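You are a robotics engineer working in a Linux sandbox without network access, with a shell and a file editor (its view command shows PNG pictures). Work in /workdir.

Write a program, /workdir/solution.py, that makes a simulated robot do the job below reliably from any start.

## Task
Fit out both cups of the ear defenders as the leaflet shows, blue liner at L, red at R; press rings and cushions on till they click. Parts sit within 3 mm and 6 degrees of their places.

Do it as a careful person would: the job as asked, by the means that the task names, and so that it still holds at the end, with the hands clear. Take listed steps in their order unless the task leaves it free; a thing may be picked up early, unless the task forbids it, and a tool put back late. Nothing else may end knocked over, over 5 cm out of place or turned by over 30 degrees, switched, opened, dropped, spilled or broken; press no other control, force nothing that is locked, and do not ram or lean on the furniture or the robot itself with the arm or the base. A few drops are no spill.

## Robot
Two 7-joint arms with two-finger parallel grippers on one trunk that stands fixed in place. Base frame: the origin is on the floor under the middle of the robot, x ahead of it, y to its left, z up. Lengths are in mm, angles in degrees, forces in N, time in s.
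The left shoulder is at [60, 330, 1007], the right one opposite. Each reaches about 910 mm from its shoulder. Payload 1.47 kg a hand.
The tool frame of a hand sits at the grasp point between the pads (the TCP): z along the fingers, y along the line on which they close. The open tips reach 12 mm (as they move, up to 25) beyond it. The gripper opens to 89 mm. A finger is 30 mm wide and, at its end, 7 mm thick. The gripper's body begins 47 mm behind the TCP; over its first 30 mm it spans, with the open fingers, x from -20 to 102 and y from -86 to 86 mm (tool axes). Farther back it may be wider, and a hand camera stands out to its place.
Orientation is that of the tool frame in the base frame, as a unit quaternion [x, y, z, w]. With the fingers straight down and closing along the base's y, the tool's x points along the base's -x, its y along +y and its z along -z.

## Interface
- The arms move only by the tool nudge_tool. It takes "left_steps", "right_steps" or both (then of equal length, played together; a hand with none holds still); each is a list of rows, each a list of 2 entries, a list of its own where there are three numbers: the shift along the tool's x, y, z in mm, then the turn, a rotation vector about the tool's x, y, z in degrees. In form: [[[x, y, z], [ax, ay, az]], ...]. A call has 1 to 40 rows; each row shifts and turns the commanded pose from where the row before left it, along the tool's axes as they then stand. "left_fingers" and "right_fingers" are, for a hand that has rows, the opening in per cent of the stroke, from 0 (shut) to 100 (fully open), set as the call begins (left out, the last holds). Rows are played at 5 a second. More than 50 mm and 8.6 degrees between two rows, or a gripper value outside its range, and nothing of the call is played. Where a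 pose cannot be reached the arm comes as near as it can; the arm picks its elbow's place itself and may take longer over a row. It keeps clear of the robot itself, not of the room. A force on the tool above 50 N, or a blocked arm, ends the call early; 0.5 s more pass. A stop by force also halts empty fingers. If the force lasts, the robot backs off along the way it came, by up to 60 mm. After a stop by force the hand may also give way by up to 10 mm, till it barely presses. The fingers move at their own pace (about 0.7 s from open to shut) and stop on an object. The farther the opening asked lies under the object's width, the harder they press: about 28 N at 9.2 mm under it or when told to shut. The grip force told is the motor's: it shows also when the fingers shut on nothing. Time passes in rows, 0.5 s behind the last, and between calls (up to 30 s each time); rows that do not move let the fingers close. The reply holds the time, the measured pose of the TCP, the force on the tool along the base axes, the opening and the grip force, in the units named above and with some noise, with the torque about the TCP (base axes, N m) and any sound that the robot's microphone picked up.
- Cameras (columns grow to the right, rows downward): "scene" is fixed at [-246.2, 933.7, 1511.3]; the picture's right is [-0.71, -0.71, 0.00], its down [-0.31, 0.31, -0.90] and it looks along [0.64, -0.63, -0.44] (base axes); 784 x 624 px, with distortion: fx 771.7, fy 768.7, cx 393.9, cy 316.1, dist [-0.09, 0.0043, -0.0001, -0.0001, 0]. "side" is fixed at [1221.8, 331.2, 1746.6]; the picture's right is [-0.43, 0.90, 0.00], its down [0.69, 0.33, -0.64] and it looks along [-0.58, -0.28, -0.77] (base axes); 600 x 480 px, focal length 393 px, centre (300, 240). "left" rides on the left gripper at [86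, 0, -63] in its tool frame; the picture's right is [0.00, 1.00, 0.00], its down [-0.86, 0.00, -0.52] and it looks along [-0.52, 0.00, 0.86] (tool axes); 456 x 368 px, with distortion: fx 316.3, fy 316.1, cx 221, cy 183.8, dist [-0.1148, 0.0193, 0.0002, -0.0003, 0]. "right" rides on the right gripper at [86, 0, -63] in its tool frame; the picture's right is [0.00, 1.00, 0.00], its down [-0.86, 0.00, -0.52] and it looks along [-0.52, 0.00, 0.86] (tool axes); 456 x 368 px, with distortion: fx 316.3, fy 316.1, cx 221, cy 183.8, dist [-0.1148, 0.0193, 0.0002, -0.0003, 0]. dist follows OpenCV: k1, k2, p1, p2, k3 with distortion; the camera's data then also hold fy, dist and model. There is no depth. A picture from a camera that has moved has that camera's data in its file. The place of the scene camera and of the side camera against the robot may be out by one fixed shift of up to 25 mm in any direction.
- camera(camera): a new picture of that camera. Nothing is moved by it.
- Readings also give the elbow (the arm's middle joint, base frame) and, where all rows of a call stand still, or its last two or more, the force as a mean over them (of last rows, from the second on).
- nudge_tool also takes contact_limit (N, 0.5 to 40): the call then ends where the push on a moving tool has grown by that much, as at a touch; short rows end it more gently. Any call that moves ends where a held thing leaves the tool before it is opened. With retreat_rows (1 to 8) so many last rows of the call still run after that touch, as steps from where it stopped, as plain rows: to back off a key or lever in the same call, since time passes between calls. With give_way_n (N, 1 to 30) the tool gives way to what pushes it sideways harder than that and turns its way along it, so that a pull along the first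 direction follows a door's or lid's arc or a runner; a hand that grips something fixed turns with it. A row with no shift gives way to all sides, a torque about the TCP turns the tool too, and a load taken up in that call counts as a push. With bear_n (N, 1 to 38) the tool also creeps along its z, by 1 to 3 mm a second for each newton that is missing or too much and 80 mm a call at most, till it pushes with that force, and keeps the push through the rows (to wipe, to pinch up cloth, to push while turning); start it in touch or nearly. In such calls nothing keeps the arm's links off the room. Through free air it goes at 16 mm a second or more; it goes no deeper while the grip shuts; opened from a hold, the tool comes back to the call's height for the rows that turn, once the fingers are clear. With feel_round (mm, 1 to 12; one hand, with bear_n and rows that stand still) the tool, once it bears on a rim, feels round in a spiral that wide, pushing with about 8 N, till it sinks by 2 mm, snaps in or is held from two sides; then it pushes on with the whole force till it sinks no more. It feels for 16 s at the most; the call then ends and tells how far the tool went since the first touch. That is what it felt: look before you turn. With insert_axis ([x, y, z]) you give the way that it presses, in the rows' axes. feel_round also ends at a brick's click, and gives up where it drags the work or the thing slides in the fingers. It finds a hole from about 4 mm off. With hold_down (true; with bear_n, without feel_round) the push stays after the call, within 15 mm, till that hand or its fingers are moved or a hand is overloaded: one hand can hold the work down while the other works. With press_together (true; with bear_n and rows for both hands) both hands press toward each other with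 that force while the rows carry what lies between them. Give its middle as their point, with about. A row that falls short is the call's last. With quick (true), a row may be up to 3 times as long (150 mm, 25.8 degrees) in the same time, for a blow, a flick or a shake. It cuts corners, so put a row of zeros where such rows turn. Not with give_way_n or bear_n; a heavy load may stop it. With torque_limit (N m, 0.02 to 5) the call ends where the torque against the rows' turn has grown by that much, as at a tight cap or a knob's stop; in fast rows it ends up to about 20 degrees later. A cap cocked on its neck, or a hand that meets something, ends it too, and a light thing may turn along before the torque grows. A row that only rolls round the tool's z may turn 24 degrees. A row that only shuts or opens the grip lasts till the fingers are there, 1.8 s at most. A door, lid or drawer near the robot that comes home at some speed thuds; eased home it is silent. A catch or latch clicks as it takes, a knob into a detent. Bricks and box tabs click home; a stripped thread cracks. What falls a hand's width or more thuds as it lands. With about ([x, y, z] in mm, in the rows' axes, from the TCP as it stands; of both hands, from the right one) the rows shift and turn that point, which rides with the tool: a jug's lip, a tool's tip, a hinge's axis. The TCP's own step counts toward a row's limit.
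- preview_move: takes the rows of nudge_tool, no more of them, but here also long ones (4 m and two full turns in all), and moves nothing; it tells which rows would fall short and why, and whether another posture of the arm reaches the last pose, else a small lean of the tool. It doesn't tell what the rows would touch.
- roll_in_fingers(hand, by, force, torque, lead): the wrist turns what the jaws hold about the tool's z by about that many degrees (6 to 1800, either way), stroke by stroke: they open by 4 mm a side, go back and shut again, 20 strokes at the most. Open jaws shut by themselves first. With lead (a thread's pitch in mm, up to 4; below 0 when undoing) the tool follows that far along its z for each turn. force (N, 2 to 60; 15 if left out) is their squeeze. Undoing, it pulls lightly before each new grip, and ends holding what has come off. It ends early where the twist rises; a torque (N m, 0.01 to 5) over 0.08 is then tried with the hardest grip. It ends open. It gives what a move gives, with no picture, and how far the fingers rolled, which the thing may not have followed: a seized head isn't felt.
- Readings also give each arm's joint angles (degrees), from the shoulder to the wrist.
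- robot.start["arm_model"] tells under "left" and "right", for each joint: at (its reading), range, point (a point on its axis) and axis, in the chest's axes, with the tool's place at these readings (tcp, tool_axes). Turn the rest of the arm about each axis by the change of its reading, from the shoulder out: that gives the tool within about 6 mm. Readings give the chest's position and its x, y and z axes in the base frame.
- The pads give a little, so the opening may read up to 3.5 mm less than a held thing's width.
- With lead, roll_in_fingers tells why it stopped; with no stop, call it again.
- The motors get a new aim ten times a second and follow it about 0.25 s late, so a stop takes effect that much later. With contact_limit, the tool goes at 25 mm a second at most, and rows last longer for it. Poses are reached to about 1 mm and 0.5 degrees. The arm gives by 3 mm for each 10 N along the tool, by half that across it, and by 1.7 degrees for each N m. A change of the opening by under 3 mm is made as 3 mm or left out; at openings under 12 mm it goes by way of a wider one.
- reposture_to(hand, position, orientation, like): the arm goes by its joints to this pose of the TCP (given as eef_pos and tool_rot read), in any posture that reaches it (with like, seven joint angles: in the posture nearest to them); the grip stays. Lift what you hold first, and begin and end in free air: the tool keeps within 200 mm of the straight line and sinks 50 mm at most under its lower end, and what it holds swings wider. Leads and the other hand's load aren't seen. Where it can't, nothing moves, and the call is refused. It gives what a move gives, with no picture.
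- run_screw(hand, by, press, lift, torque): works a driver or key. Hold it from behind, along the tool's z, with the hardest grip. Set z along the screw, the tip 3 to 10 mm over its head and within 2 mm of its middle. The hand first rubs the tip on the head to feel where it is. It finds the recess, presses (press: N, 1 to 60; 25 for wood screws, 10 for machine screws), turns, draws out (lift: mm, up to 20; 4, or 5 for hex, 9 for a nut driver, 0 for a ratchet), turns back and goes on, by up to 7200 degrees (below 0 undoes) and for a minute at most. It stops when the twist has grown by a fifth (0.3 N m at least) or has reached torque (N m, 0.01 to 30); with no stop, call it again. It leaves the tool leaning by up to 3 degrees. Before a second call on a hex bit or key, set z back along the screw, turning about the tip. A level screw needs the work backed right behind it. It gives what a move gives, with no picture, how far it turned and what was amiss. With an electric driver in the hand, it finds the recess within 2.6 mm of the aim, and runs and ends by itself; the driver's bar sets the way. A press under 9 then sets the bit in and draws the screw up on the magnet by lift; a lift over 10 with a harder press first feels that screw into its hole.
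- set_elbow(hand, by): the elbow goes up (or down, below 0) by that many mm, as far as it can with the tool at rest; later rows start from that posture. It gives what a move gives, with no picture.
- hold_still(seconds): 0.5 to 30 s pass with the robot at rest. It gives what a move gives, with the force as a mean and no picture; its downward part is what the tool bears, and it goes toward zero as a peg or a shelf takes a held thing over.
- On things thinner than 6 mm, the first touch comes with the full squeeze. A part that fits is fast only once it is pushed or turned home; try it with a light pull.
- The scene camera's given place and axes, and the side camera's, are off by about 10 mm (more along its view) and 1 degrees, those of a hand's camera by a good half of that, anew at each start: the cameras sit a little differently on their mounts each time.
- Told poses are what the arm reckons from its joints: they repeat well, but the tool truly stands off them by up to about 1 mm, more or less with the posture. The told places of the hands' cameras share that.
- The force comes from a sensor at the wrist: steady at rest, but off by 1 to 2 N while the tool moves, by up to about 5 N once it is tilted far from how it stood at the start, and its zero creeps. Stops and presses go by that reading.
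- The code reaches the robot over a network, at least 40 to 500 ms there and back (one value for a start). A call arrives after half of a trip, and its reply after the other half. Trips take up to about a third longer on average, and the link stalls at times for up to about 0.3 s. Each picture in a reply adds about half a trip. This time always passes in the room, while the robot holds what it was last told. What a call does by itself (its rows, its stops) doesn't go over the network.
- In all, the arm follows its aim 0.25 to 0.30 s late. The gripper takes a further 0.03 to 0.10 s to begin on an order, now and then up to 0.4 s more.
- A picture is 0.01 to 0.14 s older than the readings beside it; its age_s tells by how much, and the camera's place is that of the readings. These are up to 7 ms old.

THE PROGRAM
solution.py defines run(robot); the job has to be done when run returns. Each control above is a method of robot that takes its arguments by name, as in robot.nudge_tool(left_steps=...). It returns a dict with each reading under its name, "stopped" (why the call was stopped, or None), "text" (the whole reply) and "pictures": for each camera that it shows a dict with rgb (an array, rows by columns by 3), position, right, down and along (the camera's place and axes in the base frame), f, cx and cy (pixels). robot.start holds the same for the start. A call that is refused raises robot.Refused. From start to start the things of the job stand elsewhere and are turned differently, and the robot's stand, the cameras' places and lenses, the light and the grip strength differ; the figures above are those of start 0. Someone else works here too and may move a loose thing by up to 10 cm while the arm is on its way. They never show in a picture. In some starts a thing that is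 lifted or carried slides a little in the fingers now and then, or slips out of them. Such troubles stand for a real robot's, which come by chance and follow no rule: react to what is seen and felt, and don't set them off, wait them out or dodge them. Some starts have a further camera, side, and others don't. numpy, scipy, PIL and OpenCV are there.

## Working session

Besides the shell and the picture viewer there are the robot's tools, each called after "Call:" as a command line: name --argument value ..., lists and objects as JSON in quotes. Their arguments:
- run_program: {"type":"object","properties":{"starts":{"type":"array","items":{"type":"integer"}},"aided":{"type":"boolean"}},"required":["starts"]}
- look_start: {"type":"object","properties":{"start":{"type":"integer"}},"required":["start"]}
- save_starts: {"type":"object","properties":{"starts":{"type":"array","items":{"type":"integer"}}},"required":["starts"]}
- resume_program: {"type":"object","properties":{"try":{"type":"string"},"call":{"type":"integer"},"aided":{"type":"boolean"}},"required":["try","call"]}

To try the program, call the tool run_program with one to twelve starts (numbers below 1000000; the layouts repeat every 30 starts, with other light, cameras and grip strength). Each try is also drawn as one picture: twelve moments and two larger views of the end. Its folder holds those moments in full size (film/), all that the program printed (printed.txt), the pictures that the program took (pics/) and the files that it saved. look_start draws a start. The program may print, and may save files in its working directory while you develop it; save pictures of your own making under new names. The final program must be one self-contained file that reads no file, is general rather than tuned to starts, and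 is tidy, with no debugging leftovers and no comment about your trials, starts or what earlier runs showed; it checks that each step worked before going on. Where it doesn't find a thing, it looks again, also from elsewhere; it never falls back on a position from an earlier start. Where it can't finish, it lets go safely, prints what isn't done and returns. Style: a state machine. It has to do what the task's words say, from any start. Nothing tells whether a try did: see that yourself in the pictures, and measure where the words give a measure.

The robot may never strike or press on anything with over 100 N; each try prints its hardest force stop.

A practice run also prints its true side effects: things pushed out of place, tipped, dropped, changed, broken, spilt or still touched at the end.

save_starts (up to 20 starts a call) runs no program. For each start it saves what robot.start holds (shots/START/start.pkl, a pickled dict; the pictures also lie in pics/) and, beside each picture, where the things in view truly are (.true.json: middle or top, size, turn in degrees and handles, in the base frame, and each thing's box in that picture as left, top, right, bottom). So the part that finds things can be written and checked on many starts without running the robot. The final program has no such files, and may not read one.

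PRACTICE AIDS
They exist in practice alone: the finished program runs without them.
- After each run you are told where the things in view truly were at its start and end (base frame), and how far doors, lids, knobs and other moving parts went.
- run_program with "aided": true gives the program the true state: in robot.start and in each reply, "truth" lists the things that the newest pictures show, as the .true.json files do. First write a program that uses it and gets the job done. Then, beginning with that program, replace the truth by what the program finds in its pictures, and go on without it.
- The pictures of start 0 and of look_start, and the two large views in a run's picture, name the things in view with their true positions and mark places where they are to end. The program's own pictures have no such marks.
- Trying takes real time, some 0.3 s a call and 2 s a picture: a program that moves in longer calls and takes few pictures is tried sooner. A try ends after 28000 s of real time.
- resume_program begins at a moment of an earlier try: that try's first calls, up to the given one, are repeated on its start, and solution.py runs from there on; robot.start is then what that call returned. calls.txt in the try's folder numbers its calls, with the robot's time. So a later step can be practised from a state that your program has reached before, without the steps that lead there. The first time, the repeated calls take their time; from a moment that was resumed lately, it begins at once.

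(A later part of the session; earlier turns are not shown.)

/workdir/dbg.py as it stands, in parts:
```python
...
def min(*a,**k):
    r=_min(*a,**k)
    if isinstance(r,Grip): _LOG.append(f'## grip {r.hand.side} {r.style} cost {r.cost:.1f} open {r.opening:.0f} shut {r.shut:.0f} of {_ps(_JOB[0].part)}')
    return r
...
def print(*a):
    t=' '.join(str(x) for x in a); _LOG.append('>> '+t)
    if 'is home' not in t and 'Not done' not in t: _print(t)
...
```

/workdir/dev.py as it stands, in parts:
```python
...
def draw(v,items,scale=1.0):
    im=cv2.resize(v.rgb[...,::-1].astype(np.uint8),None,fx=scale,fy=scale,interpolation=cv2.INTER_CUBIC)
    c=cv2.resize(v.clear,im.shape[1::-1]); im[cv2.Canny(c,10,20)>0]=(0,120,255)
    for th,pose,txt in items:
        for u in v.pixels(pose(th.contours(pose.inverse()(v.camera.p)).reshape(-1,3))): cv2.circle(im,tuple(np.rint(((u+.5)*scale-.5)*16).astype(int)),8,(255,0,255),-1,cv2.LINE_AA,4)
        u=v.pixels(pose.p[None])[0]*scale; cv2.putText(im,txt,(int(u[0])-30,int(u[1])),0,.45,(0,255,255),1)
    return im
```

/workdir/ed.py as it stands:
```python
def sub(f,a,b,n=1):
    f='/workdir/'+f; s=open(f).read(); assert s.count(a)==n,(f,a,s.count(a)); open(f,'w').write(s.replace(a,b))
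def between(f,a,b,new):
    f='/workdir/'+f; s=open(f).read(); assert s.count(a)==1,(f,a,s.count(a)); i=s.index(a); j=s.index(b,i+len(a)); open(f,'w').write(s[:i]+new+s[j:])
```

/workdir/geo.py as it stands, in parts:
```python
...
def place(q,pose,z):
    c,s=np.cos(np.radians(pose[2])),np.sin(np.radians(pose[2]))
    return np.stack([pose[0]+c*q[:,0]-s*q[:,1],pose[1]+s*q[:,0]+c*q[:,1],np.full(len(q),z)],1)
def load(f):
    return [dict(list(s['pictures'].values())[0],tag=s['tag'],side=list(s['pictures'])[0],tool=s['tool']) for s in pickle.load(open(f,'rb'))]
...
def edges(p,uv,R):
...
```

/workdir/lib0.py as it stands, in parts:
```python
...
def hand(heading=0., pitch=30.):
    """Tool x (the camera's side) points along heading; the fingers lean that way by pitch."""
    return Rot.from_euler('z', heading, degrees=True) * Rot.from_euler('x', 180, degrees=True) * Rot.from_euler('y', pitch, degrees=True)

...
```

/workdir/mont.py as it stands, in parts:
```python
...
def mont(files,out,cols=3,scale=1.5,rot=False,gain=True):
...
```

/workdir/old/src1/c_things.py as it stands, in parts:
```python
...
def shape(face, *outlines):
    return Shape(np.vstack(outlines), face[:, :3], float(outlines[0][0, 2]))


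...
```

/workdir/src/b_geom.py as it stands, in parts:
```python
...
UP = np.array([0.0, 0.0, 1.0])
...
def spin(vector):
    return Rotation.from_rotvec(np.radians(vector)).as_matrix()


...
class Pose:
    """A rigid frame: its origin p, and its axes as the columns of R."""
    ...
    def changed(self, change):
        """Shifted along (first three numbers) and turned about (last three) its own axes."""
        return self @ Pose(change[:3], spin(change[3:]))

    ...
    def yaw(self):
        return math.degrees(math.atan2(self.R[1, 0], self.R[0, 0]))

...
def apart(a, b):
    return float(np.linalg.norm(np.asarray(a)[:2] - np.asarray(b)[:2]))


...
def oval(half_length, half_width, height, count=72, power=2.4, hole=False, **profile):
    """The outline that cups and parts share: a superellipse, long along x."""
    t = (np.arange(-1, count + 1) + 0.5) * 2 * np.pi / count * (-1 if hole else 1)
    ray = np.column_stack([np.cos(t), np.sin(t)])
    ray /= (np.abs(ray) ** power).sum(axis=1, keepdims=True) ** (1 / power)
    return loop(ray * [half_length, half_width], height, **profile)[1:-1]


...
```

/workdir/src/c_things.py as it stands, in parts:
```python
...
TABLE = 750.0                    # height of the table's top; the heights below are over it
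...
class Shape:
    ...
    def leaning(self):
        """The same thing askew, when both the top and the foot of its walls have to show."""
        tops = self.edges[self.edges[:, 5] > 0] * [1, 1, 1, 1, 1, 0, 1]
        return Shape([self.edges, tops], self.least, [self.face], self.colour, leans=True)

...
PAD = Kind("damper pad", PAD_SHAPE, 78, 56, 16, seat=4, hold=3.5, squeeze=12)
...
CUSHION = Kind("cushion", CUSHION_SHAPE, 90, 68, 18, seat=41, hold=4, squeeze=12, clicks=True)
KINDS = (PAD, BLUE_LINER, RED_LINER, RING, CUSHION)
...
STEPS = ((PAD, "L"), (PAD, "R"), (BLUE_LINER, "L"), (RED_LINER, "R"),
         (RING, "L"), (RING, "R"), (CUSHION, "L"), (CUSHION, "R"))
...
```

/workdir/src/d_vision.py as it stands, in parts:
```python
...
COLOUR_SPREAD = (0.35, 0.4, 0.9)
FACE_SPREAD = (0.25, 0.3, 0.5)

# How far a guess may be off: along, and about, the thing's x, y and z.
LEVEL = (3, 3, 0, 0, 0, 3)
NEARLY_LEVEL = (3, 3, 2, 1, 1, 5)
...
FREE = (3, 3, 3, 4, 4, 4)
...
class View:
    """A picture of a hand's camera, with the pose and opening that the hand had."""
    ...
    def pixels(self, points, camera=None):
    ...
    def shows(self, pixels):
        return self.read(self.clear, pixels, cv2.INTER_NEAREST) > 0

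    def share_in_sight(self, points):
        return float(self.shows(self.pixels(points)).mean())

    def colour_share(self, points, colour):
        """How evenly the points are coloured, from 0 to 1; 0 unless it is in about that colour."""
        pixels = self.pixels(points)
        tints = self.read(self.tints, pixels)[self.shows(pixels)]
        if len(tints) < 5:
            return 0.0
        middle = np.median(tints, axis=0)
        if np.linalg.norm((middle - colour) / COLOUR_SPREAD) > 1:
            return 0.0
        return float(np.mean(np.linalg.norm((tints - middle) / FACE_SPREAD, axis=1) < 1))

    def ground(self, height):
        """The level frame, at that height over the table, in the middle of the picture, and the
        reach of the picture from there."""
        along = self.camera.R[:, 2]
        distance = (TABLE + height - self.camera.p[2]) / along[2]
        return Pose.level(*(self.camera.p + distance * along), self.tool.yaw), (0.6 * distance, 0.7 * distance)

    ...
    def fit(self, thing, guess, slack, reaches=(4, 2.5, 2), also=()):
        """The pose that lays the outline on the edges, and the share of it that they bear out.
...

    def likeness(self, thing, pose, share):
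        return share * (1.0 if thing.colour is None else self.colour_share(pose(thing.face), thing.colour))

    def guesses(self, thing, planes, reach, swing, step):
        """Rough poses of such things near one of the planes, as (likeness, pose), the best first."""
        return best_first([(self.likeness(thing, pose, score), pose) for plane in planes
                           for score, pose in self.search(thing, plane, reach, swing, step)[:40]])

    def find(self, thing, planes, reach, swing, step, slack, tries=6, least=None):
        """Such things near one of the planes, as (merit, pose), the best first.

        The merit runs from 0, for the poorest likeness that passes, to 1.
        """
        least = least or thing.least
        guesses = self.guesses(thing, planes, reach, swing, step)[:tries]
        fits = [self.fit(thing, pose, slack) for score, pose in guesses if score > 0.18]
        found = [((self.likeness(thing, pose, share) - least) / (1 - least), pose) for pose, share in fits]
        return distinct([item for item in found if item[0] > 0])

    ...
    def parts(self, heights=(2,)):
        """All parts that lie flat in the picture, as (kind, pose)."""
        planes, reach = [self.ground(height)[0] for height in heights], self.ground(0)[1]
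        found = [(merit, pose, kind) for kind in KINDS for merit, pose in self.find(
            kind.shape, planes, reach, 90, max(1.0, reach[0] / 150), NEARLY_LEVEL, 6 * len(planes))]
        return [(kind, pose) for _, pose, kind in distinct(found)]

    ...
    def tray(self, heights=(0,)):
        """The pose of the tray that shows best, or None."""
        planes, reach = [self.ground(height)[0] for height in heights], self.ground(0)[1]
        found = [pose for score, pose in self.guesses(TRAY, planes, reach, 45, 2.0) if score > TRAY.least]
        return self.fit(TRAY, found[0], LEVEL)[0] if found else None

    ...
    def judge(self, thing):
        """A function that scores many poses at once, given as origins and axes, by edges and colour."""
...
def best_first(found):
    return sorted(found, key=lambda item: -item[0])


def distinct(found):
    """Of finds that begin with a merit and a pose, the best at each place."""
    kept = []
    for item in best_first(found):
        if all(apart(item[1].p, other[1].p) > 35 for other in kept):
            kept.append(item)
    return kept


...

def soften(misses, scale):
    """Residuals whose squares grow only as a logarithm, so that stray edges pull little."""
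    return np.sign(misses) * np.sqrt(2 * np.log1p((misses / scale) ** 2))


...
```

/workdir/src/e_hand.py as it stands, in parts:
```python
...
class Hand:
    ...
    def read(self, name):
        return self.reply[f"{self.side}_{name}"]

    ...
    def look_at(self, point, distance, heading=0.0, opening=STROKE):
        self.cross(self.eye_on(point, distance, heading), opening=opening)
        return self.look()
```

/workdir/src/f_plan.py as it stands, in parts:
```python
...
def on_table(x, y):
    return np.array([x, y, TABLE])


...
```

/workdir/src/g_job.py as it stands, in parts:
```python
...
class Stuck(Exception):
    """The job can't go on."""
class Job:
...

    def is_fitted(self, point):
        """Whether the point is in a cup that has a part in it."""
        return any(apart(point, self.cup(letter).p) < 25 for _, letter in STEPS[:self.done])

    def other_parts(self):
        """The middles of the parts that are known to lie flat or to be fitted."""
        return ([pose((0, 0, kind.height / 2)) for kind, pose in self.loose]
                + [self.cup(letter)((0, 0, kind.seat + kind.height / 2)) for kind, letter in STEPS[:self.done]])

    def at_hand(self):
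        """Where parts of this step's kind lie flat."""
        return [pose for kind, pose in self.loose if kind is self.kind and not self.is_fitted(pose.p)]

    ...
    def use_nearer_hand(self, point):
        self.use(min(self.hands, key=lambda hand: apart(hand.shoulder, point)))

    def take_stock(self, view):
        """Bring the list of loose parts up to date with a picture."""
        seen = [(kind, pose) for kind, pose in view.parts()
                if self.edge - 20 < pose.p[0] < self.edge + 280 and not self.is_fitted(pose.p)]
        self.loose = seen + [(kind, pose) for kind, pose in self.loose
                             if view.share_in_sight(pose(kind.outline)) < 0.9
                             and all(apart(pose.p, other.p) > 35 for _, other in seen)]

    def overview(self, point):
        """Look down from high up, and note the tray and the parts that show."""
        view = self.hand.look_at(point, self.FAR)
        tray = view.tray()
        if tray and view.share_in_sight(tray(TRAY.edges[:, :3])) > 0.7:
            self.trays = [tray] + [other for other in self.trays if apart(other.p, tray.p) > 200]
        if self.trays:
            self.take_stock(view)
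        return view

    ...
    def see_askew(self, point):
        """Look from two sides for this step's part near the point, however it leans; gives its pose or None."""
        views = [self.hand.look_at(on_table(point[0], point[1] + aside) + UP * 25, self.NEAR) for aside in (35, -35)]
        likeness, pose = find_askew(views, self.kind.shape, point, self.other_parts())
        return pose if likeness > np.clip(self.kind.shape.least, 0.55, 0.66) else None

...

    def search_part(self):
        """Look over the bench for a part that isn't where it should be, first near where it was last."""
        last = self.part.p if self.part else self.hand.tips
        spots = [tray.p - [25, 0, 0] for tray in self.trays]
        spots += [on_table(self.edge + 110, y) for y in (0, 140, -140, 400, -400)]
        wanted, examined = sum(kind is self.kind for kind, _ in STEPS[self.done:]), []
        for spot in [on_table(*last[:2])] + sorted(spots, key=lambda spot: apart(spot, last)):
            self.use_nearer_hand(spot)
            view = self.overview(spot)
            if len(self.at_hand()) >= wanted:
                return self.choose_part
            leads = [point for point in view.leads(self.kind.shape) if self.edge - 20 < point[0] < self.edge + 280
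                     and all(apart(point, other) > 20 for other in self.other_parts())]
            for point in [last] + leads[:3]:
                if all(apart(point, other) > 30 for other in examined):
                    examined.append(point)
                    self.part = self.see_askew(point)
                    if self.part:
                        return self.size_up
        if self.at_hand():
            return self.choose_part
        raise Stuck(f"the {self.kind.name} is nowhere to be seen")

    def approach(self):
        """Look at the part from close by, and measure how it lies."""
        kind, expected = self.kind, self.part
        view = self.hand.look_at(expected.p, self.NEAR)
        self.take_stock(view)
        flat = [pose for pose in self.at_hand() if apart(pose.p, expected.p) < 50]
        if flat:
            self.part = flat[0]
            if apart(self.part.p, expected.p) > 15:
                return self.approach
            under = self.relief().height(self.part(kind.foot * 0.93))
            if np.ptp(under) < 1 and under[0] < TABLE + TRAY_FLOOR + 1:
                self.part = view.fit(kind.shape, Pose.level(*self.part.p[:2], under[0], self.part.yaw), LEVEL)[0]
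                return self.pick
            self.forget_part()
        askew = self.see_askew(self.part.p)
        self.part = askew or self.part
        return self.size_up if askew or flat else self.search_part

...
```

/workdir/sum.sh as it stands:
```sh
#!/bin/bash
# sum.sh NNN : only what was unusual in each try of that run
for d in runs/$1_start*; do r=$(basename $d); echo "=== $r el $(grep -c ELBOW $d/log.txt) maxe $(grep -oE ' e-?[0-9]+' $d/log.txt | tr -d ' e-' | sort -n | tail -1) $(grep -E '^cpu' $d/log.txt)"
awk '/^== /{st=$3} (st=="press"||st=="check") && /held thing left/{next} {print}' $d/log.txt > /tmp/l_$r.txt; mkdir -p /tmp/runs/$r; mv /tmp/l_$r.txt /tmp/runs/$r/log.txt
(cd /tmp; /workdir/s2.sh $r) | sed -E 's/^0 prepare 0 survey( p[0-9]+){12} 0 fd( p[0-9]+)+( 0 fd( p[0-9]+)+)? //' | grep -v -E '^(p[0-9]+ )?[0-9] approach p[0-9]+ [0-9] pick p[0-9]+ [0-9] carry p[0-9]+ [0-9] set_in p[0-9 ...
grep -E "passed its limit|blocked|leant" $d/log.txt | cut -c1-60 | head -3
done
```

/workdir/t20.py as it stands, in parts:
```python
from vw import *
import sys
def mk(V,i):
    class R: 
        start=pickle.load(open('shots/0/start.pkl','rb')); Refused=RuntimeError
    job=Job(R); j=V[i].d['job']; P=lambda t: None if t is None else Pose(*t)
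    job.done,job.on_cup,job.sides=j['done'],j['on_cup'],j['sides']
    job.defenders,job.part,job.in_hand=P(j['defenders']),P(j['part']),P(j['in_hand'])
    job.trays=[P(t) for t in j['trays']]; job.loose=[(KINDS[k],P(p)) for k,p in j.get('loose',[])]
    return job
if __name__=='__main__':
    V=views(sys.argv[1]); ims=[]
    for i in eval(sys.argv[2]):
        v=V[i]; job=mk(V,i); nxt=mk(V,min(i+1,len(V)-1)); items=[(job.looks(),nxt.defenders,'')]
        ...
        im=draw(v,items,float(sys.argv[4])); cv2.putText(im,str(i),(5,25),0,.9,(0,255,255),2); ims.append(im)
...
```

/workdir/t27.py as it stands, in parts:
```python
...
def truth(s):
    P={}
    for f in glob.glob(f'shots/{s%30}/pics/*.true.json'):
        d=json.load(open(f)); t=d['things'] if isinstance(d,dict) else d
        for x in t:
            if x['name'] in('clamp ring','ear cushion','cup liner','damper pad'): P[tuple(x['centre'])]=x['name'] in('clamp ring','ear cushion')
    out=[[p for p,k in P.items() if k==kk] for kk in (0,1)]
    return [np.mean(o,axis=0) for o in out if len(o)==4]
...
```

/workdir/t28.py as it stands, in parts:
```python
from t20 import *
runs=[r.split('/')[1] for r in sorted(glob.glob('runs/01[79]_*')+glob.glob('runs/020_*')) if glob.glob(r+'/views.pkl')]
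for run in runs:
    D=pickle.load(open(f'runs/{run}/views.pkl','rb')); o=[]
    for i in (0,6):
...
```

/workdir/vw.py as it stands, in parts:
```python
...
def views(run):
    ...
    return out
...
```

View /workdir/view/a.png

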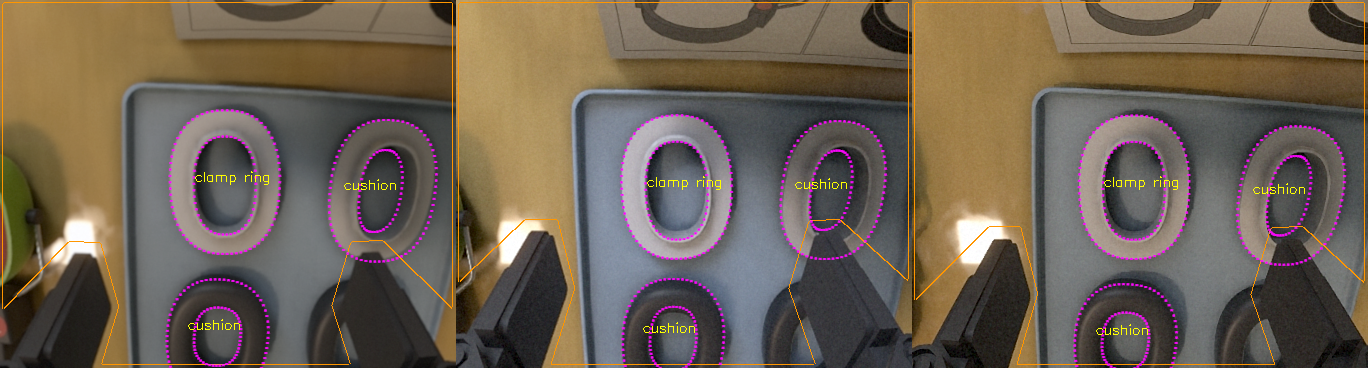

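```bash
cd /workdir && cat s2.sh; ./sum.sh 022 | cut -c1-420
```

```text
#!/bin/bash
# terse summary: s2.sh run_start from to
grep -E '^(==|## (conf N|near.*None|ask|GO|CROSS|free|grip|DROP|push)|>>)|STOP [0-9a-z ]*\((left|right) hand\): the (held|arm)|thud|REPOST|Error|File|picture' runs/$1/log.txt | sed -E "s/in row ([0-9]+) \((left|right) hand\)/\1/; s/\[ +/[/g; s/ +\]/]/g; s/ +/ /g; s/ d \[.*//; s/^ picture /== p/; s/^.*STOP/STOP/; s/([0-9]{2,})\.[0-9]?/\1/g; s/ cost / c/; s/ open / o/; s/ shut / s/; s/## //; s/find_defenders/fd/; s/== [0-9] (size_up|arrange|choose_part|recover)//; s/ is home.*/ HOME/; s/^GO FAILED.*//; s/^conf None.*//; s/^grip [a-z]* .'sides', 0, -8, 0. c0.*//" | cut -c1-170 | awk '/^$/{next} /^==/{sub(/^== /,""); printf "%s%s", (p?" ":""), $0; p=1; next} {if(p)printf " | "; p=0; print}' | sed -n "${2:-1},${3:-\$}p"
=== 022_start50 el 2 maxe 424 cpu 77
0 prepare 0 survey p0 p1 p2 p3 p4 p5 0 survey p6 p7 p8 p9 p10 p11 0 survey 0 fd p12 p13 0 fd p14 p15 0 approach p16 0 pick p17 0 carry p18 0 set_in p19 0 check p20 0 press 0 check p21 | >> The damper pad HOME
6 approach p53 p54 p55 | askew 0.83 [586 -259 759] y3 t1
6 pick 6 carry p56 6 set_in p57 6 check p58 6 press 6 check p59 | >> The cushion HOME
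7 search_part p60 p61 p62 | askew 0.92 [687 45 797] y2 t1
7 pick | grip left ('sides', -30, 28, -7) c30 o76 s51 of [687 45 791] y1.6 t0.8
7 put_down | free place [692 210 754]
STOP 4: LEFT
7 search_part p63 p64 p65 | askew 0.82 [681 49 797] y-1 t1
7 pick 7 make_room 7 pick 7 make_room 7 pick 7 make_room 7 pick | >> Stopped: the fingers find no room round the cushion.
>> Not done: cushion at R
=== 022_start53 el 5 maxe 383 cpu 54
0 prepare 0 survey p0 p1 p2 p3 p4 p5 0 survey p6 p7 p8 p9 p10 p11 0 survey 0 fd p12 p13 0 approach p14 0 pick p15 0 carry p16 0 set_in p17 0 check p18 0 press 0 check p19 | >> The damper pad HOME
=== 022_start58 el 1 maxe 355 cpu 64
0 prepare 0 survey p0 p1 p2 p3 p4 p5 0 survey p6 p7 p8 p9 p10 p11 0 survey 0 fd p12 p13 0 fd p14 p15 0 approach p16 p17 p18 | askew 0.92 [712 272 761] y4 t2
0 pick 0 carry p19 0 set_in p20 0 check p21 0 press 0 check p22 | >> The damper pad HOME
5 search_part p48 p49 p50 | askew 0.99 [681 102 786] y1 t1
5 pick 5 make_room 5 pick 5 make_room 5 pick 5 make_room 5 pick | >> Stopped: the fingers find no room round the clamp ring.
>> Not done: clamp ring at R, cushion at L, cushion at R
=== 022_start59 el 1 maxe 382 cpu 55
0 prepare 0 survey p0 p1 p2 p3 p4 p5 0 survey p6 p7 p8 p9 p10 p11 0 survey 0 fd p12 p13 0 approach p14 0 pick p15 0 carry p16 0 set_in p17 0 check p18 0 press 0 check p19 | >> The damper pad HOME
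5 search_part p45 p46 p47 | askew 0.99 [637 2.5 785] y4 t0
5 pick 5 make_room 5 pick 5 make_room 5 pick 5 make_room 5 pick | >> Stopped: the fingers find no room round the clamp ring.
>> Not done: clamp ring at R, cushion at L, cushion at R
=== 022_start60 el 0 maxe 364 cpu 85
0 prepare 0 survey p0 p1 p2 p3 p4 p5 0 survey p6 p7 p8 p9 p10 p11 0 survey 0 fd p12 p13 0 fd p14 p15 0 approach p16 0 pick p17 0 carry p18 0 set_in p19 0 check p20 0 press 0 check p21 | >> The damper pad HOME
2 approach p28 2 pick p29 | near m-1.00 None
2 search_part p30 2 approach p31 2 pick p32 2 carry p33 2 set_in p34 2 check p35 2 press 2 check p36 | >> The blue liner HOME
3 approach p37 3 pick p38 3 carry | STOP 19: LEFT
p39 3 search_part p40 p41 3 approach p42 p43 p44 | askew 0.83 [649 -94 788] y-15 t12
3 pick 3 put_down | free place [641 -193 750]
3 fd p45 p46 3 approach p47 3 pick p48 3 carry p49 3 set_in p50 3 check p51 3 press 3 check p52 | >> The red liner HOME
7 approach p71 p72 p73 | askew 0.53 [822 -323 760] y50 t69
7 search_part p74 7 approach p75 7 pick p76 7 carry p77 7 set_in p78 7 check p79 7 press 7 check p80 | >> The cushion HOME
=== 022_start61 el 1 maxe 364 cpu 218
0 prepare 0 survey p0 p1 p2 p3 p4 p5 0 survey p6 p7 p8 p9 p10 p11 0 survey 0 fd p12 p13 0 fd p14 p15 0 approach p16 0 pick p17 0 carry p18 0 set_in p19 0 check p20 0 press 0 check p21 | >> The damper pad HOME
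5 search_part p47 p48 p49 | askew 0.96 [684 115 785] y12 t1
5 pick | grip right ('sides', -30, 28, -7) c30 o75 s51 of [684 115 780] y12 t0.6
STOP 3: LEFT
5 approach p50 p51 p52 | askew 1.00 [676 117 786] y12 t0
5 pick 5 make_room p53 5 fd p54 5 search_part p55 p56 p57 | askew 0.47 [677 62 769] y-84 t59
p58 p59 | askew 0.31 [608 -153 788] y-0 t68
p60 p61 | askew 0.25 [723 -163 756] y-5 t52
p62 p63 | askew 0.92 [590 237 771] y78 t72
5 pick | grip left ('faces', 20, 19) c12 o27 s4 of [595 237 770] y77 t71
5 approach p64 p65 p66 | askew 0.97 [586 285 770] y-88 t75
5 pick | grip left ('faces', 10, 19) c12 o28 s4 of [592 285 769] y-87 t75
5 approach p67 p68 p69 | askew 0.93 [581 326 755] y-79 t76
5 pick | grip left ('faces', 10, 19) c12 o28 s4 of [586 326 754] y-79 t75
5 approach p70 p71 p72 | askew 0.52 [626 362 786] y2 t67
5 search_part p73 p74 p75 | askew 0.53 [623 363 779] y3 t68
p76 p77 | askew 0.66 [519 462 762] y47 t69
5 pick | grip left ('left wall', -15, -8, 0) c12 o30 s9 of [524 462 760] y46 t68
5 approach p78 p79 p80 | askew 0.28 [481 495 766] y-74 t48
5 search_part p81 p82 p83 | askew 0.26 [481 493 767] y-78 t45
p84 p85 p86 | askew 0.34 [544 512 814] y55 t50
p87 p88 | askew 0.47 [626 363 787] y4 t71
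p89 p90 | askew 0.57 [704 367 768] y1 t72
p91 p92 p93 | askew 0.98 [588 255 769] y86 t72
5 pick | grip left ('faces', 20, 19) c12 o27 s4 of [593 255 768] y85 t71
5 approach p94 p95 p96 | askew 0.97 [585 308 768] y-83 t75
5 pick | grip left ('faces', 10, 19) c12 o28 s4 of [590 308 767] y-83 t75
5 approach p97 p98 p99 | askew 0.50 [617 354 782] y81 t65
5 search_part p100 p101 p102 | askew 0.53 [618 355 780] y81 t65
p103 p104 | askew 0.60 [521 442 767] y46 t70
p105 p106 | askew 0.58 [712 368 770] y2 t74
p107 p108 p109 | askew 0.95 [679 41 786] y3 t0
5 pick 5 make_room 5 pick 5 make_room 5 pick | >> Stopped: the fingers find no room round the clamp ring.
>> Not done: clamp ring at R, cushion at L, cushion at R
=== 022_start62 el 2 maxe 389 cpu 65
0 prepare 0 survey p0 p1 p2 p3 p4 p5 0 survey p6 p7 p8 p9 p10 p11 0 survey 0 fd p12 p13 0 fd p14 p15 0 approach p16 0 pick p17 0 carry p18 0 set_in p19 0 check p20 0 press 0 check p21 | >> The damper pad HOME
2 approach p28 2 pick p29 2 carry p30 2 set_in | STOP 7: LEFT
p31 2 search_part p32 p33 p34 | askew 0.91 [709 62 773] y-4 t6
2 check p35 2 press 2 check p36 | >> The blue liner HOME
=== 022_start63 el 1 maxe 362 cpu 57
0 prepare 0 survey p0 p1 p2 p3 p4 p5 0 survey p6 p7 p8 p9 p10 p11 0 survey 0 fd p12 p13 p14 0 approach p15 0 pick p16 0 carry p17 0 set_in p18 0 check p19 0 press 0 check p20 | >> The damper pad HOME
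```

```bash
cd /workdir && cat > t29.py <<'E'
from t20 import *
def layout(s):
    P={}
    for f in glob.glob(f'shots/{s%30}/pics/*.true.json'):
        d=json.load(open(f)); t=d['things'] if isinstance(d,dict) else d
        for x in t:
            n={'clamp ring':'cla','ear cushion':'cus','cup liner':'lin','damper pad':'dam'}.get(x['name'])
            if n: P[tuple(x['centre'])]=(n,x['yaw']+90)
    return P
short=lambda k:'lin' if 'liner' in k.name else k.name[:3]
def cases(runs):
    for run in runs:
        D=pickle.load(open(f'runs/{run}/views.pkl','rb')); L=open(f'runs/{run}/log.txt').read().split('\n'); P=layout(int(run.split('start')[1]))
        for i,d in enumerate(D):
            j=L.index(f'  picture {i}')
            if L[j+1].startswith('## stock'):
                v=View(d['picture'],Pose(*d['tool']),d['opening'],Pose(*d['mount'])); v.d=d; v.index=i
                yield run,i,v,P
if __name__=='__main__':
    runs=[r.split('/')[1] for a in sys.argv[1:] for r in sorted(glob.glob(f'runs/{a}_*')) if glob.glob(r+'/views.pkl')]
    n=Counter(); t0=time.process_time(); errs=[]
    for run,i,v,P in cases(runs):
        F=v.parts(); far='far' if v.tool.p[2]>950 else 'near'; n['views']+=1
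        for k,p in F:
            c=min(P,key=lambda c:apart(c,p.p)); d=apart(c,p.p)
            if d<10 and P[c][0]!=short(k): n['wrong']+=1; print('WRONG',run,i,far,k.name,p.p.round(),round(v.share_in_sight(p(k.outline)),2))
            elif d<10: n['ok']+=1; errs.append((d,far=='far'))
            else: n['other']+=1
        for ki,(p,R) in v.d['job']['loose']:
            c=min(P,key=lambda c:apart(c,p))
            if apart(c,p)<6 and v.share_in_sight(Pose(p,R)(KINDS[ki].outline))>=.9 and all(apart(q.p,c)>10 for _,q in F):
                n['miss']+=1; print('miss',run,i,far,P[c][0],c)
    e=np.array(errs); print(dict(n),'cpu',round(time.process_time()-t0),[np.percentile(e[e[:,1]==f,0],[50,95,100]) for f in (0,1)])
E
time timeout 560 python3 t29.py 022 020 > /tmp/b0.txt; cat /tmp/b0.txt
```

```text
miss 022_start50 53 near cus (594.0, -356.0, 763.0)
miss 022_start58 16 near dam (713.0, 272.0, 762.0)
WRONG 022_start58 42 near cushion [ 695. -285.  749.] 0.81
WRONG 022_start59 39 near cushion [ 657. -398.  745.] 0.75
miss 022_start60 30 far lin (652.0, 163.0, 759.0)
WRONG 022_start61 41 near cushion [ 700. -303.  745.] 0.78
miss 020_start50 12 far dam (697.0, 212.0, 762.0)
miss 020_start50 30 near lin (593.0, 217.0, 759.0)
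miss 020_start51 36 near lin (593.0, 366.0, 759.0)
miss 020_start52 49 near cla (704.0, -230.0, 762.0)
miss 020_start53 28 near dam (662.0, 210.0, 762.0)
{'views': 236, 'ok': 557, 'miss': 8, 'other': 54, 'wrong': 3} cpu 355 [array([0.7, 3.8, 7.9]), array([1. , 4. , 9.2])]
real	6m2.762s
user	5m53.600s
sys	0m2.619s
```

```bash
cd /workdir && python3 - <<'E'
from t29 import *
np.set_printoptions(precision=2)
ims=[]
for r,i,kind in (('022_start50',53,CUSHION),('022_start58',16,PAD),('020_start50',12,PAD)):
    v=views(r)[i]
    planes,reach=[v.ground(2)[0]],v.ground(0)[1]; items=[]
    for sc,g in v.guesses(kind.shape,planes,reach,90,max(1,reach[0]/150))[:4]:
        p,sh=v.fit(kind.shape,g,NEARLY_LEVEL); p2,sh2=v.fit(kind.shape,g,(3,3,.5,1,1,5))
        pix=v.pixels(p(kind.shape.face)); t=v.read(v.tints,pix)[v.shows(pix)]
        print(r,kind.name,round(sc,2),p.p.round(),round(sh,2),p2.p.round(),round(sh2,2),np.median(t,axis=0),round(v.colour_share(p(kind.shape.face),kind.shape.colour),2),round(v.share_in_sight(p(kind.outline)),2))
        if len(items)<2: items.append((kind.shape,p,''))
    ims.append(draw(v,items))
mont(ims,'view/a.png',3,1)
E
```

```text
022_start50 cushion 0.34 [ 587. -261.  752.] 0.61 [ 587. -261.  752.] 0.67 [-0.22  0.68 -0.97] 0.79 1.0
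022_start50 cushion 0.26 [ 593. -359.  752.] 0.51 [ 594. -359.  752.] 0.47 [-0.23  0.67 -1.53] 0.92 1.0
022_start50 cushion 0.22 [ 597. -357.  752.] 0.39 [ 597. -357.  752.] 0.38 [-0.25  0.67 -1.51] 0.86 1.0
022_start50 cushion 0.22 [ 591. -354.  751.] 0.32 [ 591. -354.  752.] 0.32 [-0.24  0.66 -1.52] 0.92 0.94
022_start58 damper pad 0.53 [702. 367. 753.] 0.98 [702. 367. 753.] 0.98 [-0.21  0.7   0.19] 1.0 0.78
022_start58 damper pad 0.33 [709. 356. 750.] 0.56 [709. 356. 751.] 0.57 [-0.22  0.71  0.17] 0.81 0.83
022_start58 damper pad 0.29 [707. 378. 753.] 0.51 [707. 378. 752.] 0.5 [-0.22  0.7   0.2 ] 1.0 0.67
022_start58 damper pad 0.29 [710. 363. 752.] 0.42 [710. 363. 752.] 0.41 [-0.22  0.7   0.17] 0.88 0.83
020_start50 damper pad 0.59 [848. 234. 751.] 0.53 [848. 234. 752.] 0.5 [-0.22  0.66  0.37] 1.0 0.58
020_start50 damper pad 0.55 [860. 223. 752.] 0.64 [860. 223. 752.] 0.64 [-0.22  0.66  0.4 ] 1.0 0.44
020_start50 damper pad 0.54 [ 697. -242.  754.] 0.73 [ 697. -243.  752.] 0.7 [-0.26  0.66 -0.15] 0.83 0.89
020_start50 damper pad 0.5 [ 699. -251.  752.] 0.59 [ 699. -251.  752.] 0.61 [-0.27  0.66 -0.17] 0.89 0.72
```

View /workdir/view/a.png

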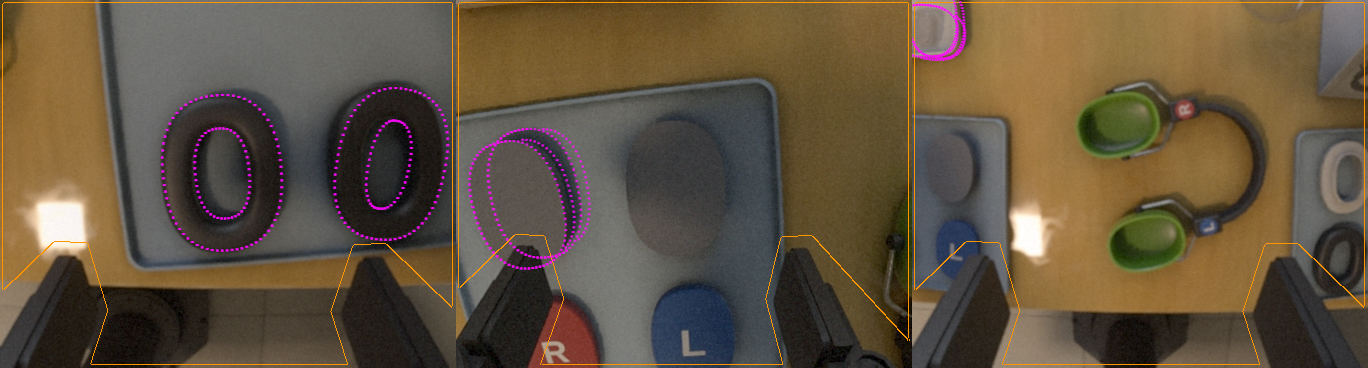

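```bash
cd /workdir && python3 - <<'E'
from ed import *
sub('src/d_vision.py','''        guesses = self.guesses(thing, planes, reach, swing, step)[:tries]
''','''        guesses = distinct(self.guesses(thing, planes, reach, swing, step), min(reach[0] / 8, 20))[:tries]
''')
sub('src/d_vision.py','''max(1.0, reach[0] / 150), NEARLY_LEVEL, 6 * len(planes))]''','''max(1.0, reach[0] / 150), LEVEL)]''')
between('src/d_vision.py','def distinct(found):','def soften','''def distinct(found, distance=35.0):
    """Of finds that begin with a merit and a pose, the best at each place."""
    kept = []
    for item in best_first(found):
        if all(apart(item[1].p, other[1].p) >= distance for other in kept):
            kept.append(item)
    return kept


def find_askew(views, thing, point, others):
    """Such a thing near the point, however it leans, from two pictures: its likeness and its pose.

    others holds the middles of things that it is not.
    """
    thing, others = thing.leaning(), np.reshape(others, (-1, 3))
    judges, foot = [view.judge(thing) for view in views], thing.edges[::6, :3] * [1, 1, 0]

    def frames(x):
        """Origins and axes from columns that hold the middle's place, the tilts about x and y, and the yaw."""
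        axes = spin(x[3:].T * [1, 1, 0]) @ spin(x[3:].T * UP)
        return x[:3].T - axes[..., 2] * thing.level / 2, axes

    def is_possible(origins, axes):
        """Whether poses keep out of the table and out of the other things."""
        middles = origins + axes[..., 2] * thing.level / 2
        return ((origins[:, 2] + (axes[:, 2] @ foot.T).min(axis=1) > TABLE - 6)
                & np.all(np.linalg.norm((middles[:, None] - others) * [1, 1, 2], axis=2) > 14, axis=1))

    def cost(x):
        poses = frames(x)
        return -sum(judge(*poses) for judge in judges) * is_possible(*poses)

    def fitted(guess):
        pose, share = views[0].fit(thing, guess, FREE, (6, 4, 2.5, 2), views[1:])
        likeness = max(view.likeness(thing, pose, share) * view.faces(pose) for view in views)
        return likeness * is_possible(pose.p[None], pose.R[None])[0], pose

    bounds = [(point[0] - 50, point[0] + 50), (point[1] - 50, point[1] + 50), (TABLE + 4, TABLE + 68),
              (-70, 70), (-70, 70), (-100, 100)]
    found = []
    for seed in range(3):
        x = differential_evolution(cost, bounds, strategy="rand1bin", maxiter=200, popsize=30, tol=0.003, seed=seed,
                                   mutation=(0.3, 0.8), recombination=0.9, polish=False, vectorized=True,
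                                   updating="deferred").x
        found.append(fitted(Pose(*(batch[0] for batch in frames(x[:, None])))))
    for _ in range(3):
        best = best_first(found)[0][1]
        found += [fitted(best.changed(jolt)) for jolt in np.vstack([np.eye(6), -np.eye(6)]) * (3, 3, 4, 8, 8, 8)]
    return best_first(found)[0]


''')
sub('src/d_vision.py','''    def colour_share(self''','''    def faces(self, pose):
        """Whether a thing shows its top, not just its side."""
        ray = self.camera.p - pose.p
        return ray @ pose.R[:, 2] > 0.25 * np.linalg.norm(ray)

    def colour_share(self''')
between('src/g_job.py','    def take_stock(self, view):','    def overview','''    def take_stock(self, view):
        """Bring the list of loose parts up to date with a picture, as far as it shows them whole."""
        kept = [(kind, pose) for kind, pose in self.loose if view.share_in_sight(pose(kind.outline)) < 0.9]
        seen = [(kind, pose) for kind, pose in view.parts()
                if self.edge - 20 < pose.p[0] < self.edge + 280 and not self.is_fitted(pose.p)
                and (view.share_in_sight(pose(kind.outline)) >= 0.9
                     or all(apart(pose.p, other.p) > 10 for _, other in kept))]
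        self.loose = seen + [(kind, pose) for kind, pose in kept
                             if all(apart(pose.p, other.p) > 35 for _, other in seen)]

''')
sub('src/g_job.py','''        views = [self.hand.look_at(on_table(point[0], point[1] + aside) + UP * 25, self.NEAR) for aside in (35, -35)]
''','''        views = [self.hand.look_at(on_table(*point[:2]) + shift, self.NEAR) for shift in ((10, 32, 25), (-30, -32, 25))]
''')
between('src/g_job.py','    def search_part(self):','    def approach(self):','''    def search_part(self):
        """Look for a part that isn't where it should be: where it was last, on the trays, all over the bench."""
        last = [on_table(*self.part.p[:2])] if self.part else []
        wanted, examined = sum(kind is self.kind for kind, _ in STEPS[self.done:]), []
        for spots in (last, [tray.p - [25, 0, 0] for tray in self.trays],
                      [on_table(self.edge + 110, y) for y in (0, 140, -140, 400, -400)]):
            leads = list(last)
            for spot in sorted(spots, key=lambda spot: apart(spot, self.hand.tips)):
                self.use_nearer_hand(spot)
                view = self.overview(spot)
                if len(self.at_hand()) >= wanted:
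                    return self.choose_part
                leads += [point for point in view.leads(self.kind.shape) if self.is_on_bench(point)
                          and all(apart(point, other) > 20 for other in self.other_parts())][:3]
            for point in leads:
                if all(apart(point, other) > 30 for other in examined):
                    examined.append(point)
                    self.use_nearer_hand(point)
                    self.part = self.see_askew(point)
                    if self.part:
                        return self.size_up
        if self.at_hand():
            return self.choose_part
        raise Stuck(f"the {self.kind.name} is nowhere to be seen")

''')
sub('src/g_job.py','''                if self.edge - 20 < pose.p[0] < self.edge + 280 and not self.is_fitted(pose.p)
''','''                if self.is_on_bench(pose.p) and not self.is_fitted(pose.p)
''')
sub('src/g_job.py','''    def is_fitted(self, point):''','''    def is_on_bench(self, point):
        """Whether the point is on the part of the table that is worked on."""
        return self.edge - 20 < point[0] < self.edge + 280

    def is_fitted(self, point):''')
E
(time timeout 560 python3 t29.py 022 020) > /tmp/b1.txt 2>&1; cat /tmp/b1.txt
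```

```text
miss 022_start50 16 near dam (697.0, 212.0, 762.0)
miss 022_start50 16 near dam (702.0, 305.0, 762.0)
miss 022_start50 22 near dam (702.0, 305.0, 762.0)
miss 022_start50 53 near cus (594.0, -356.0, 763.0)
miss 022_start53 14 near dam (662.0, 210.0, 762.0)
miss 022_start53 14 near dam (668.0, 304.0, 762.0)
miss 022_start53 20 near dam (668.0, 304.0, 762.0)
miss 022_start58 16 near dam (713.0, 272.0, 762.0)
miss 022_start58 23 near dam (702.0, 365.0, 762.0)
WRONG 022_start58 42 near cushion [ 695. -283.  752.] 0.83
miss 022_start59 14 near dam (648.0, 125.0, 762.0)
miss 022_start59 14 near dam (654.0, 219.0, 762.0)
miss 022_start59 20 near dam (654.0, 219.0, 762.0)
WRONG 022_start59 39 near cushion [ 657. -396.  752.] 0.75
miss 022_start60 16 near dam (754.0, 142.0, 762.0)
miss 022_start60 16 near dam (773.0, 234.0, 762.0)
miss 022_start60 22 near dam (773.0, 234.0, 762.0)
miss 022_start60 30 far lin (652.0, 163.0, 759.0)
miss 022_start60 53 near cla (751.0, -317.0, 762.0)
miss 022_start61 16 near dam (738.0, 226.0, 762.0)
miss 022_start61 22 near dam (734.0, 320.0, 762.0)
WRONG 022_start61 41 near cushion [ 700. -301.  752.] 0.78
miss 022_start61 41 near cla (706.0, -205.0, 762.0)
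miss 022_start62 16 near dam (770.0, 246.0, 762.0)
miss 022_start62 22 near dam (762.0, 339.0, 762.0)
miss 022_start63 15 near dam (662.0, 159.0, 762.0)
miss 022_start63 21 near dam (657.0, 253.0, 762.0)
miss 022_start63 40 near cla (638.0, -321.0, 762.0)
miss 020_start50 16 near dam (697.0, 212.0, 762.0)
miss 020_start50 16 near dam (702.0, 305.0, 762.0)
miss 020_start50 22 near dam (702.0, 305.0, 762.0)
miss 020_start50 30 near lin (593.0, 217.0, 759.0)
miss 020_start50 51 near cla (692.0, -251.0, 762.0)
WRONG 020_start50 53 near cushion [ 698. -348.  752.] 0.86
miss 020_start50 53 near cla (692.0, -251.0, 762.0)
miss 020_start50 55 near cla (700.0, -347.0, 762.0)
miss 020_start50 55 near cla (692.0, -251.0, 762.0)
miss 020_start50 57 near cla (692.0, -251.0, 762.0)
WRONG 020_start50 59 near cushion [ 698. -347.  752.] 0.86
miss 020_start50 59 near cla (692.0, -251.0, 762.0)
WRONG 020_start50 63 near cushion [ 698. -347.  752.] 0.86
miss 020_start50 63 near cla (692.0, -251.0, 762.0)
miss 020_start50 65 near cla (692.0, -251.0, 762.0)
miss 020_start50 67 near cla (692.0, -251.0, 762.0)
miss 020_start51 16 near dam (698.0, 272.0, 762.0)
miss 020_start51 22 near dam (697.0, 366.0, 762.0)
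miss 020_start51 36 near lin (593.0, 366.0, 759.0)
miss 020_start52 16 near dam (734.0, 404.0, 762.0)
miss 020_start52 16 near dam (733.0, 310.0, 762.0)
miss 020_start52 22 near dam (734.0, 404.0, 762.0)
miss 020_start52 47 near cla (704.0, -230.0, 762.0)
miss 020_start52 49 near cla (704.0, -230.0, 762.0)
miss 020_start53 14 near dam (662.0, 210.0, 762.0)
miss 020_start53 14 near dam (668.0, 304.0, 762.0)
miss 020_start53 18 near dam (668.0, 304.0, 762.0)
miss 020_start53 18 near dam (662.0, 210.0, 762.0)
miss 020_start53 22 near dam (668.0, 304.0, 762.0)
miss 020_start53 22 near dam (662.0, 210.0, 762.0)
miss 020_start53 26 near dam (662.0, 210.0, 762.0)
miss 020_start53 26 near dam (668.0, 304.0, 762.0)
miss 020_start53 28 near dam (668.0, 304.0, 762.0)
miss 020_start53 28 near dam (662.0, 210.0, 762.0)
miss 020_start53 29 near dam (668.0, 304.0, 762.0)
miss 020_start53 33 near dam (668.0, 304.0, 762.0)
miss 020_start53 36 near dam (662.0, 210.0, 762.0)
miss 020_start53 36 near dam (668.0, 304.0, 762.0)
miss 020_start53 38 near dam (662.0, 210.0, 762.0)
miss 020_start53 41 near dam (668.0, 304.0, 762.0)
miss 020_start53 41 near dam (662.0, 210.0, 762.0)
miss 020_start53 43 near dam (668.0, 304.0, 762.0)
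miss 020_start53 43 near dam (662.0, 210.0, 762.0)
miss 020_start53 46 near dam (668.0, 304.0, 762.0)
miss 020_start53 46 near dam (662.0, 210.0, 762.0)
miss 020_start54 16 near dam (758.0, 248.0, 762.0)
miss 020_start54 16 near dam (769.0, 341.0, 762.0)
miss 020_start54 22 near dam (769.0, 341.0, 762.0)
miss 020_start55 16 near dam (679.0, 281.0, 762.0)
miss 020_start55 16 near dam (683.0, 375.0, 762.0)
miss 020_start55 22 near dam (683.0, 375.0, 762.0)
miss 020_start56 16 near dam (664.0, 158.0, 762.0)
miss 020_start56 22 near dam (663.0, 252.0, 762.0)
WRONG 020_start56 42 near cushion [ 658. -334.  752.] 0.86
miss 020_start56 48 near cla (660.0, -333.0, 762.0)
miss 020_start57 14 near dam (650.0, 183.0, 762.0)
miss 020_start57 14 near dam (663.0, 276.0, 762.0)
miss 020_start57 20 near dam (663.0, 276.0, 762.0)
{'views': 236, 'ok': 473, 'miss': 79, 'wrong': 7, 'other': 38} cpu 341 [array([0.9, 4.2, 5.8]), array([1. , 2.9, 9.4])]

real	5m46.779s
user	5m39.440s
sys	0m2.194s
```

```bash
cd /workdir && cat t22.py; for d in runs/01[2-9]_* runs/02*; do [ -f $d/log.txt ] && echo -n "$(basename $d):$(grep -c '## askew' $d/log.txt)/$(grep -c TRUE $d/log.txt) "; done
```

```text
from t20 import *
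V=views(sys.argv[1]); ims=[]
for i in eval(sys.argv[2]):
    job=mk(V,i); vs=V[i:i+2]; 
    pts=[v.ground(25)[0].p for v in vs]; pt=(pts[0]+pts[1])/2
    t=time.time(); l,p=find_askew(vs,job.kind.shape,pt,job.other_parts()); sh=job.kind.shape.leaning()
    print(i,'%.2f'%l,p((0,0,sh.level/2)),round(wrap(p.yaw,180)),round(p.tilt),[round(v.colour_share(p(sh.face),sh.colour),2) for v in vs],'%.1fs'%(time.time()-t))
    for v in vs:
        im=draw(v,[(sh,p,'')],2.5); u=(v.pixels(p.p[None])[0]*2.5).astype(int); im=cv2.copyMakeBorder(im,250,250,250,250,0)
        ims.append(im[u[1]+250-210:u[1]+250+210,u[0]+250-150:u[0]+250+150])
mont(ims,'view/a.png',6,1)
012_start38:0/0 013_start38:0/0 014_start41:0/0 015_start41:0/0 016_start101:4/4 016_start103:36/17 016_start38:6/6 017_start104:7/7 017_start105:10/10 018_start105:0/0 019_start42:0/0 019_start43:0/0 019_start44:0/0 019_start45:1/0 019_start46:0/0 019_start47:0/0 019_start48:1/0 019_start49:5/0 020_start50:1/0 020_start51:1/0 020_start52:1/0 020_start53:0/0 020_start54:0/0 020_start55:0/0 020_start56:0/0 020_start57:0/0 021_start53:0/0 022_start50:3/0 022_start53:0/0 022_start58:2/0 022_start59:1/0 022_start60:2/0 022_start61:23/0 022_start62:1/0 022_start63:0/0 
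```

```bash
cd /workdir && python3 - <<'E'
from ed import *
sub('src/d_vision.py','''max(1.0, reach[0] / 150), LEVEL)]''','''max(1.0, reach[0] / 150), NEARLY_LEVEL)]''')
sub('src/d_vision.py','''    def likeness(self, thing, pose, share):
        return share * (1.0 if thing.colour is None else self.colour_share(pose(thing.face), thing.colour))
''','''    def shade(self, pose):
        """How much darker than usual it is round a part that lies on the table or a tray."""
        pixels = self.pixels(pose(SURROUND))
        light = self.read(self.tints, pixels)[self.shows(pixels), 2]
        return max(0.0, 0.1 - np.percentile(light, 65)) if len(light) and pose.p[2] < TABLE + 8 else 0.0

    def likeness(self, thing, pose, share):
        if thing.colour is None:
            return share
        return share * self.colour_share(pose(thing.face), np.subtract(thing.colour, (0, 0, self.shade(pose))))
''')
sub('src/d_vision.py','''FACE_SPREAD = (0.25, 0.3, 0.5)
''','''FACE_SPREAD = (0.25, 0.3, 0.5)
SURROUND = oval(54, 43, 0, 24)[:, :3]    # the ground just round a part
''')
E
(time timeout 560 python3 t29.py 022 020) > /tmp/b1.txt 2>&1; cat /tmp/b1.txt
```

```text
miss 022_start50 53 near cus (594.0, -356.0, 763.0)
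miss 022_start60 30 far lin (652.0, 163.0, 759.0)
miss 020_start50 30 near lin (593.0, 217.0, 759.0)
miss 020_start51 36 near lin (593.0, 366.0, 759.0)
miss 020_start52 49 near cla (704.0, -230.0, 762.0)
miss 020_start53 28 near dam (662.0, 210.0, 762.0)
{'views': 236, 'ok': 565, 'miss': 6, 'other': 50} cpu 343 [array([0.7, 4. , 7.9]), array([1. , 4. , 9.2])]

real	5m49.297s
user	5m41.527s
sys	0m2.654s
```

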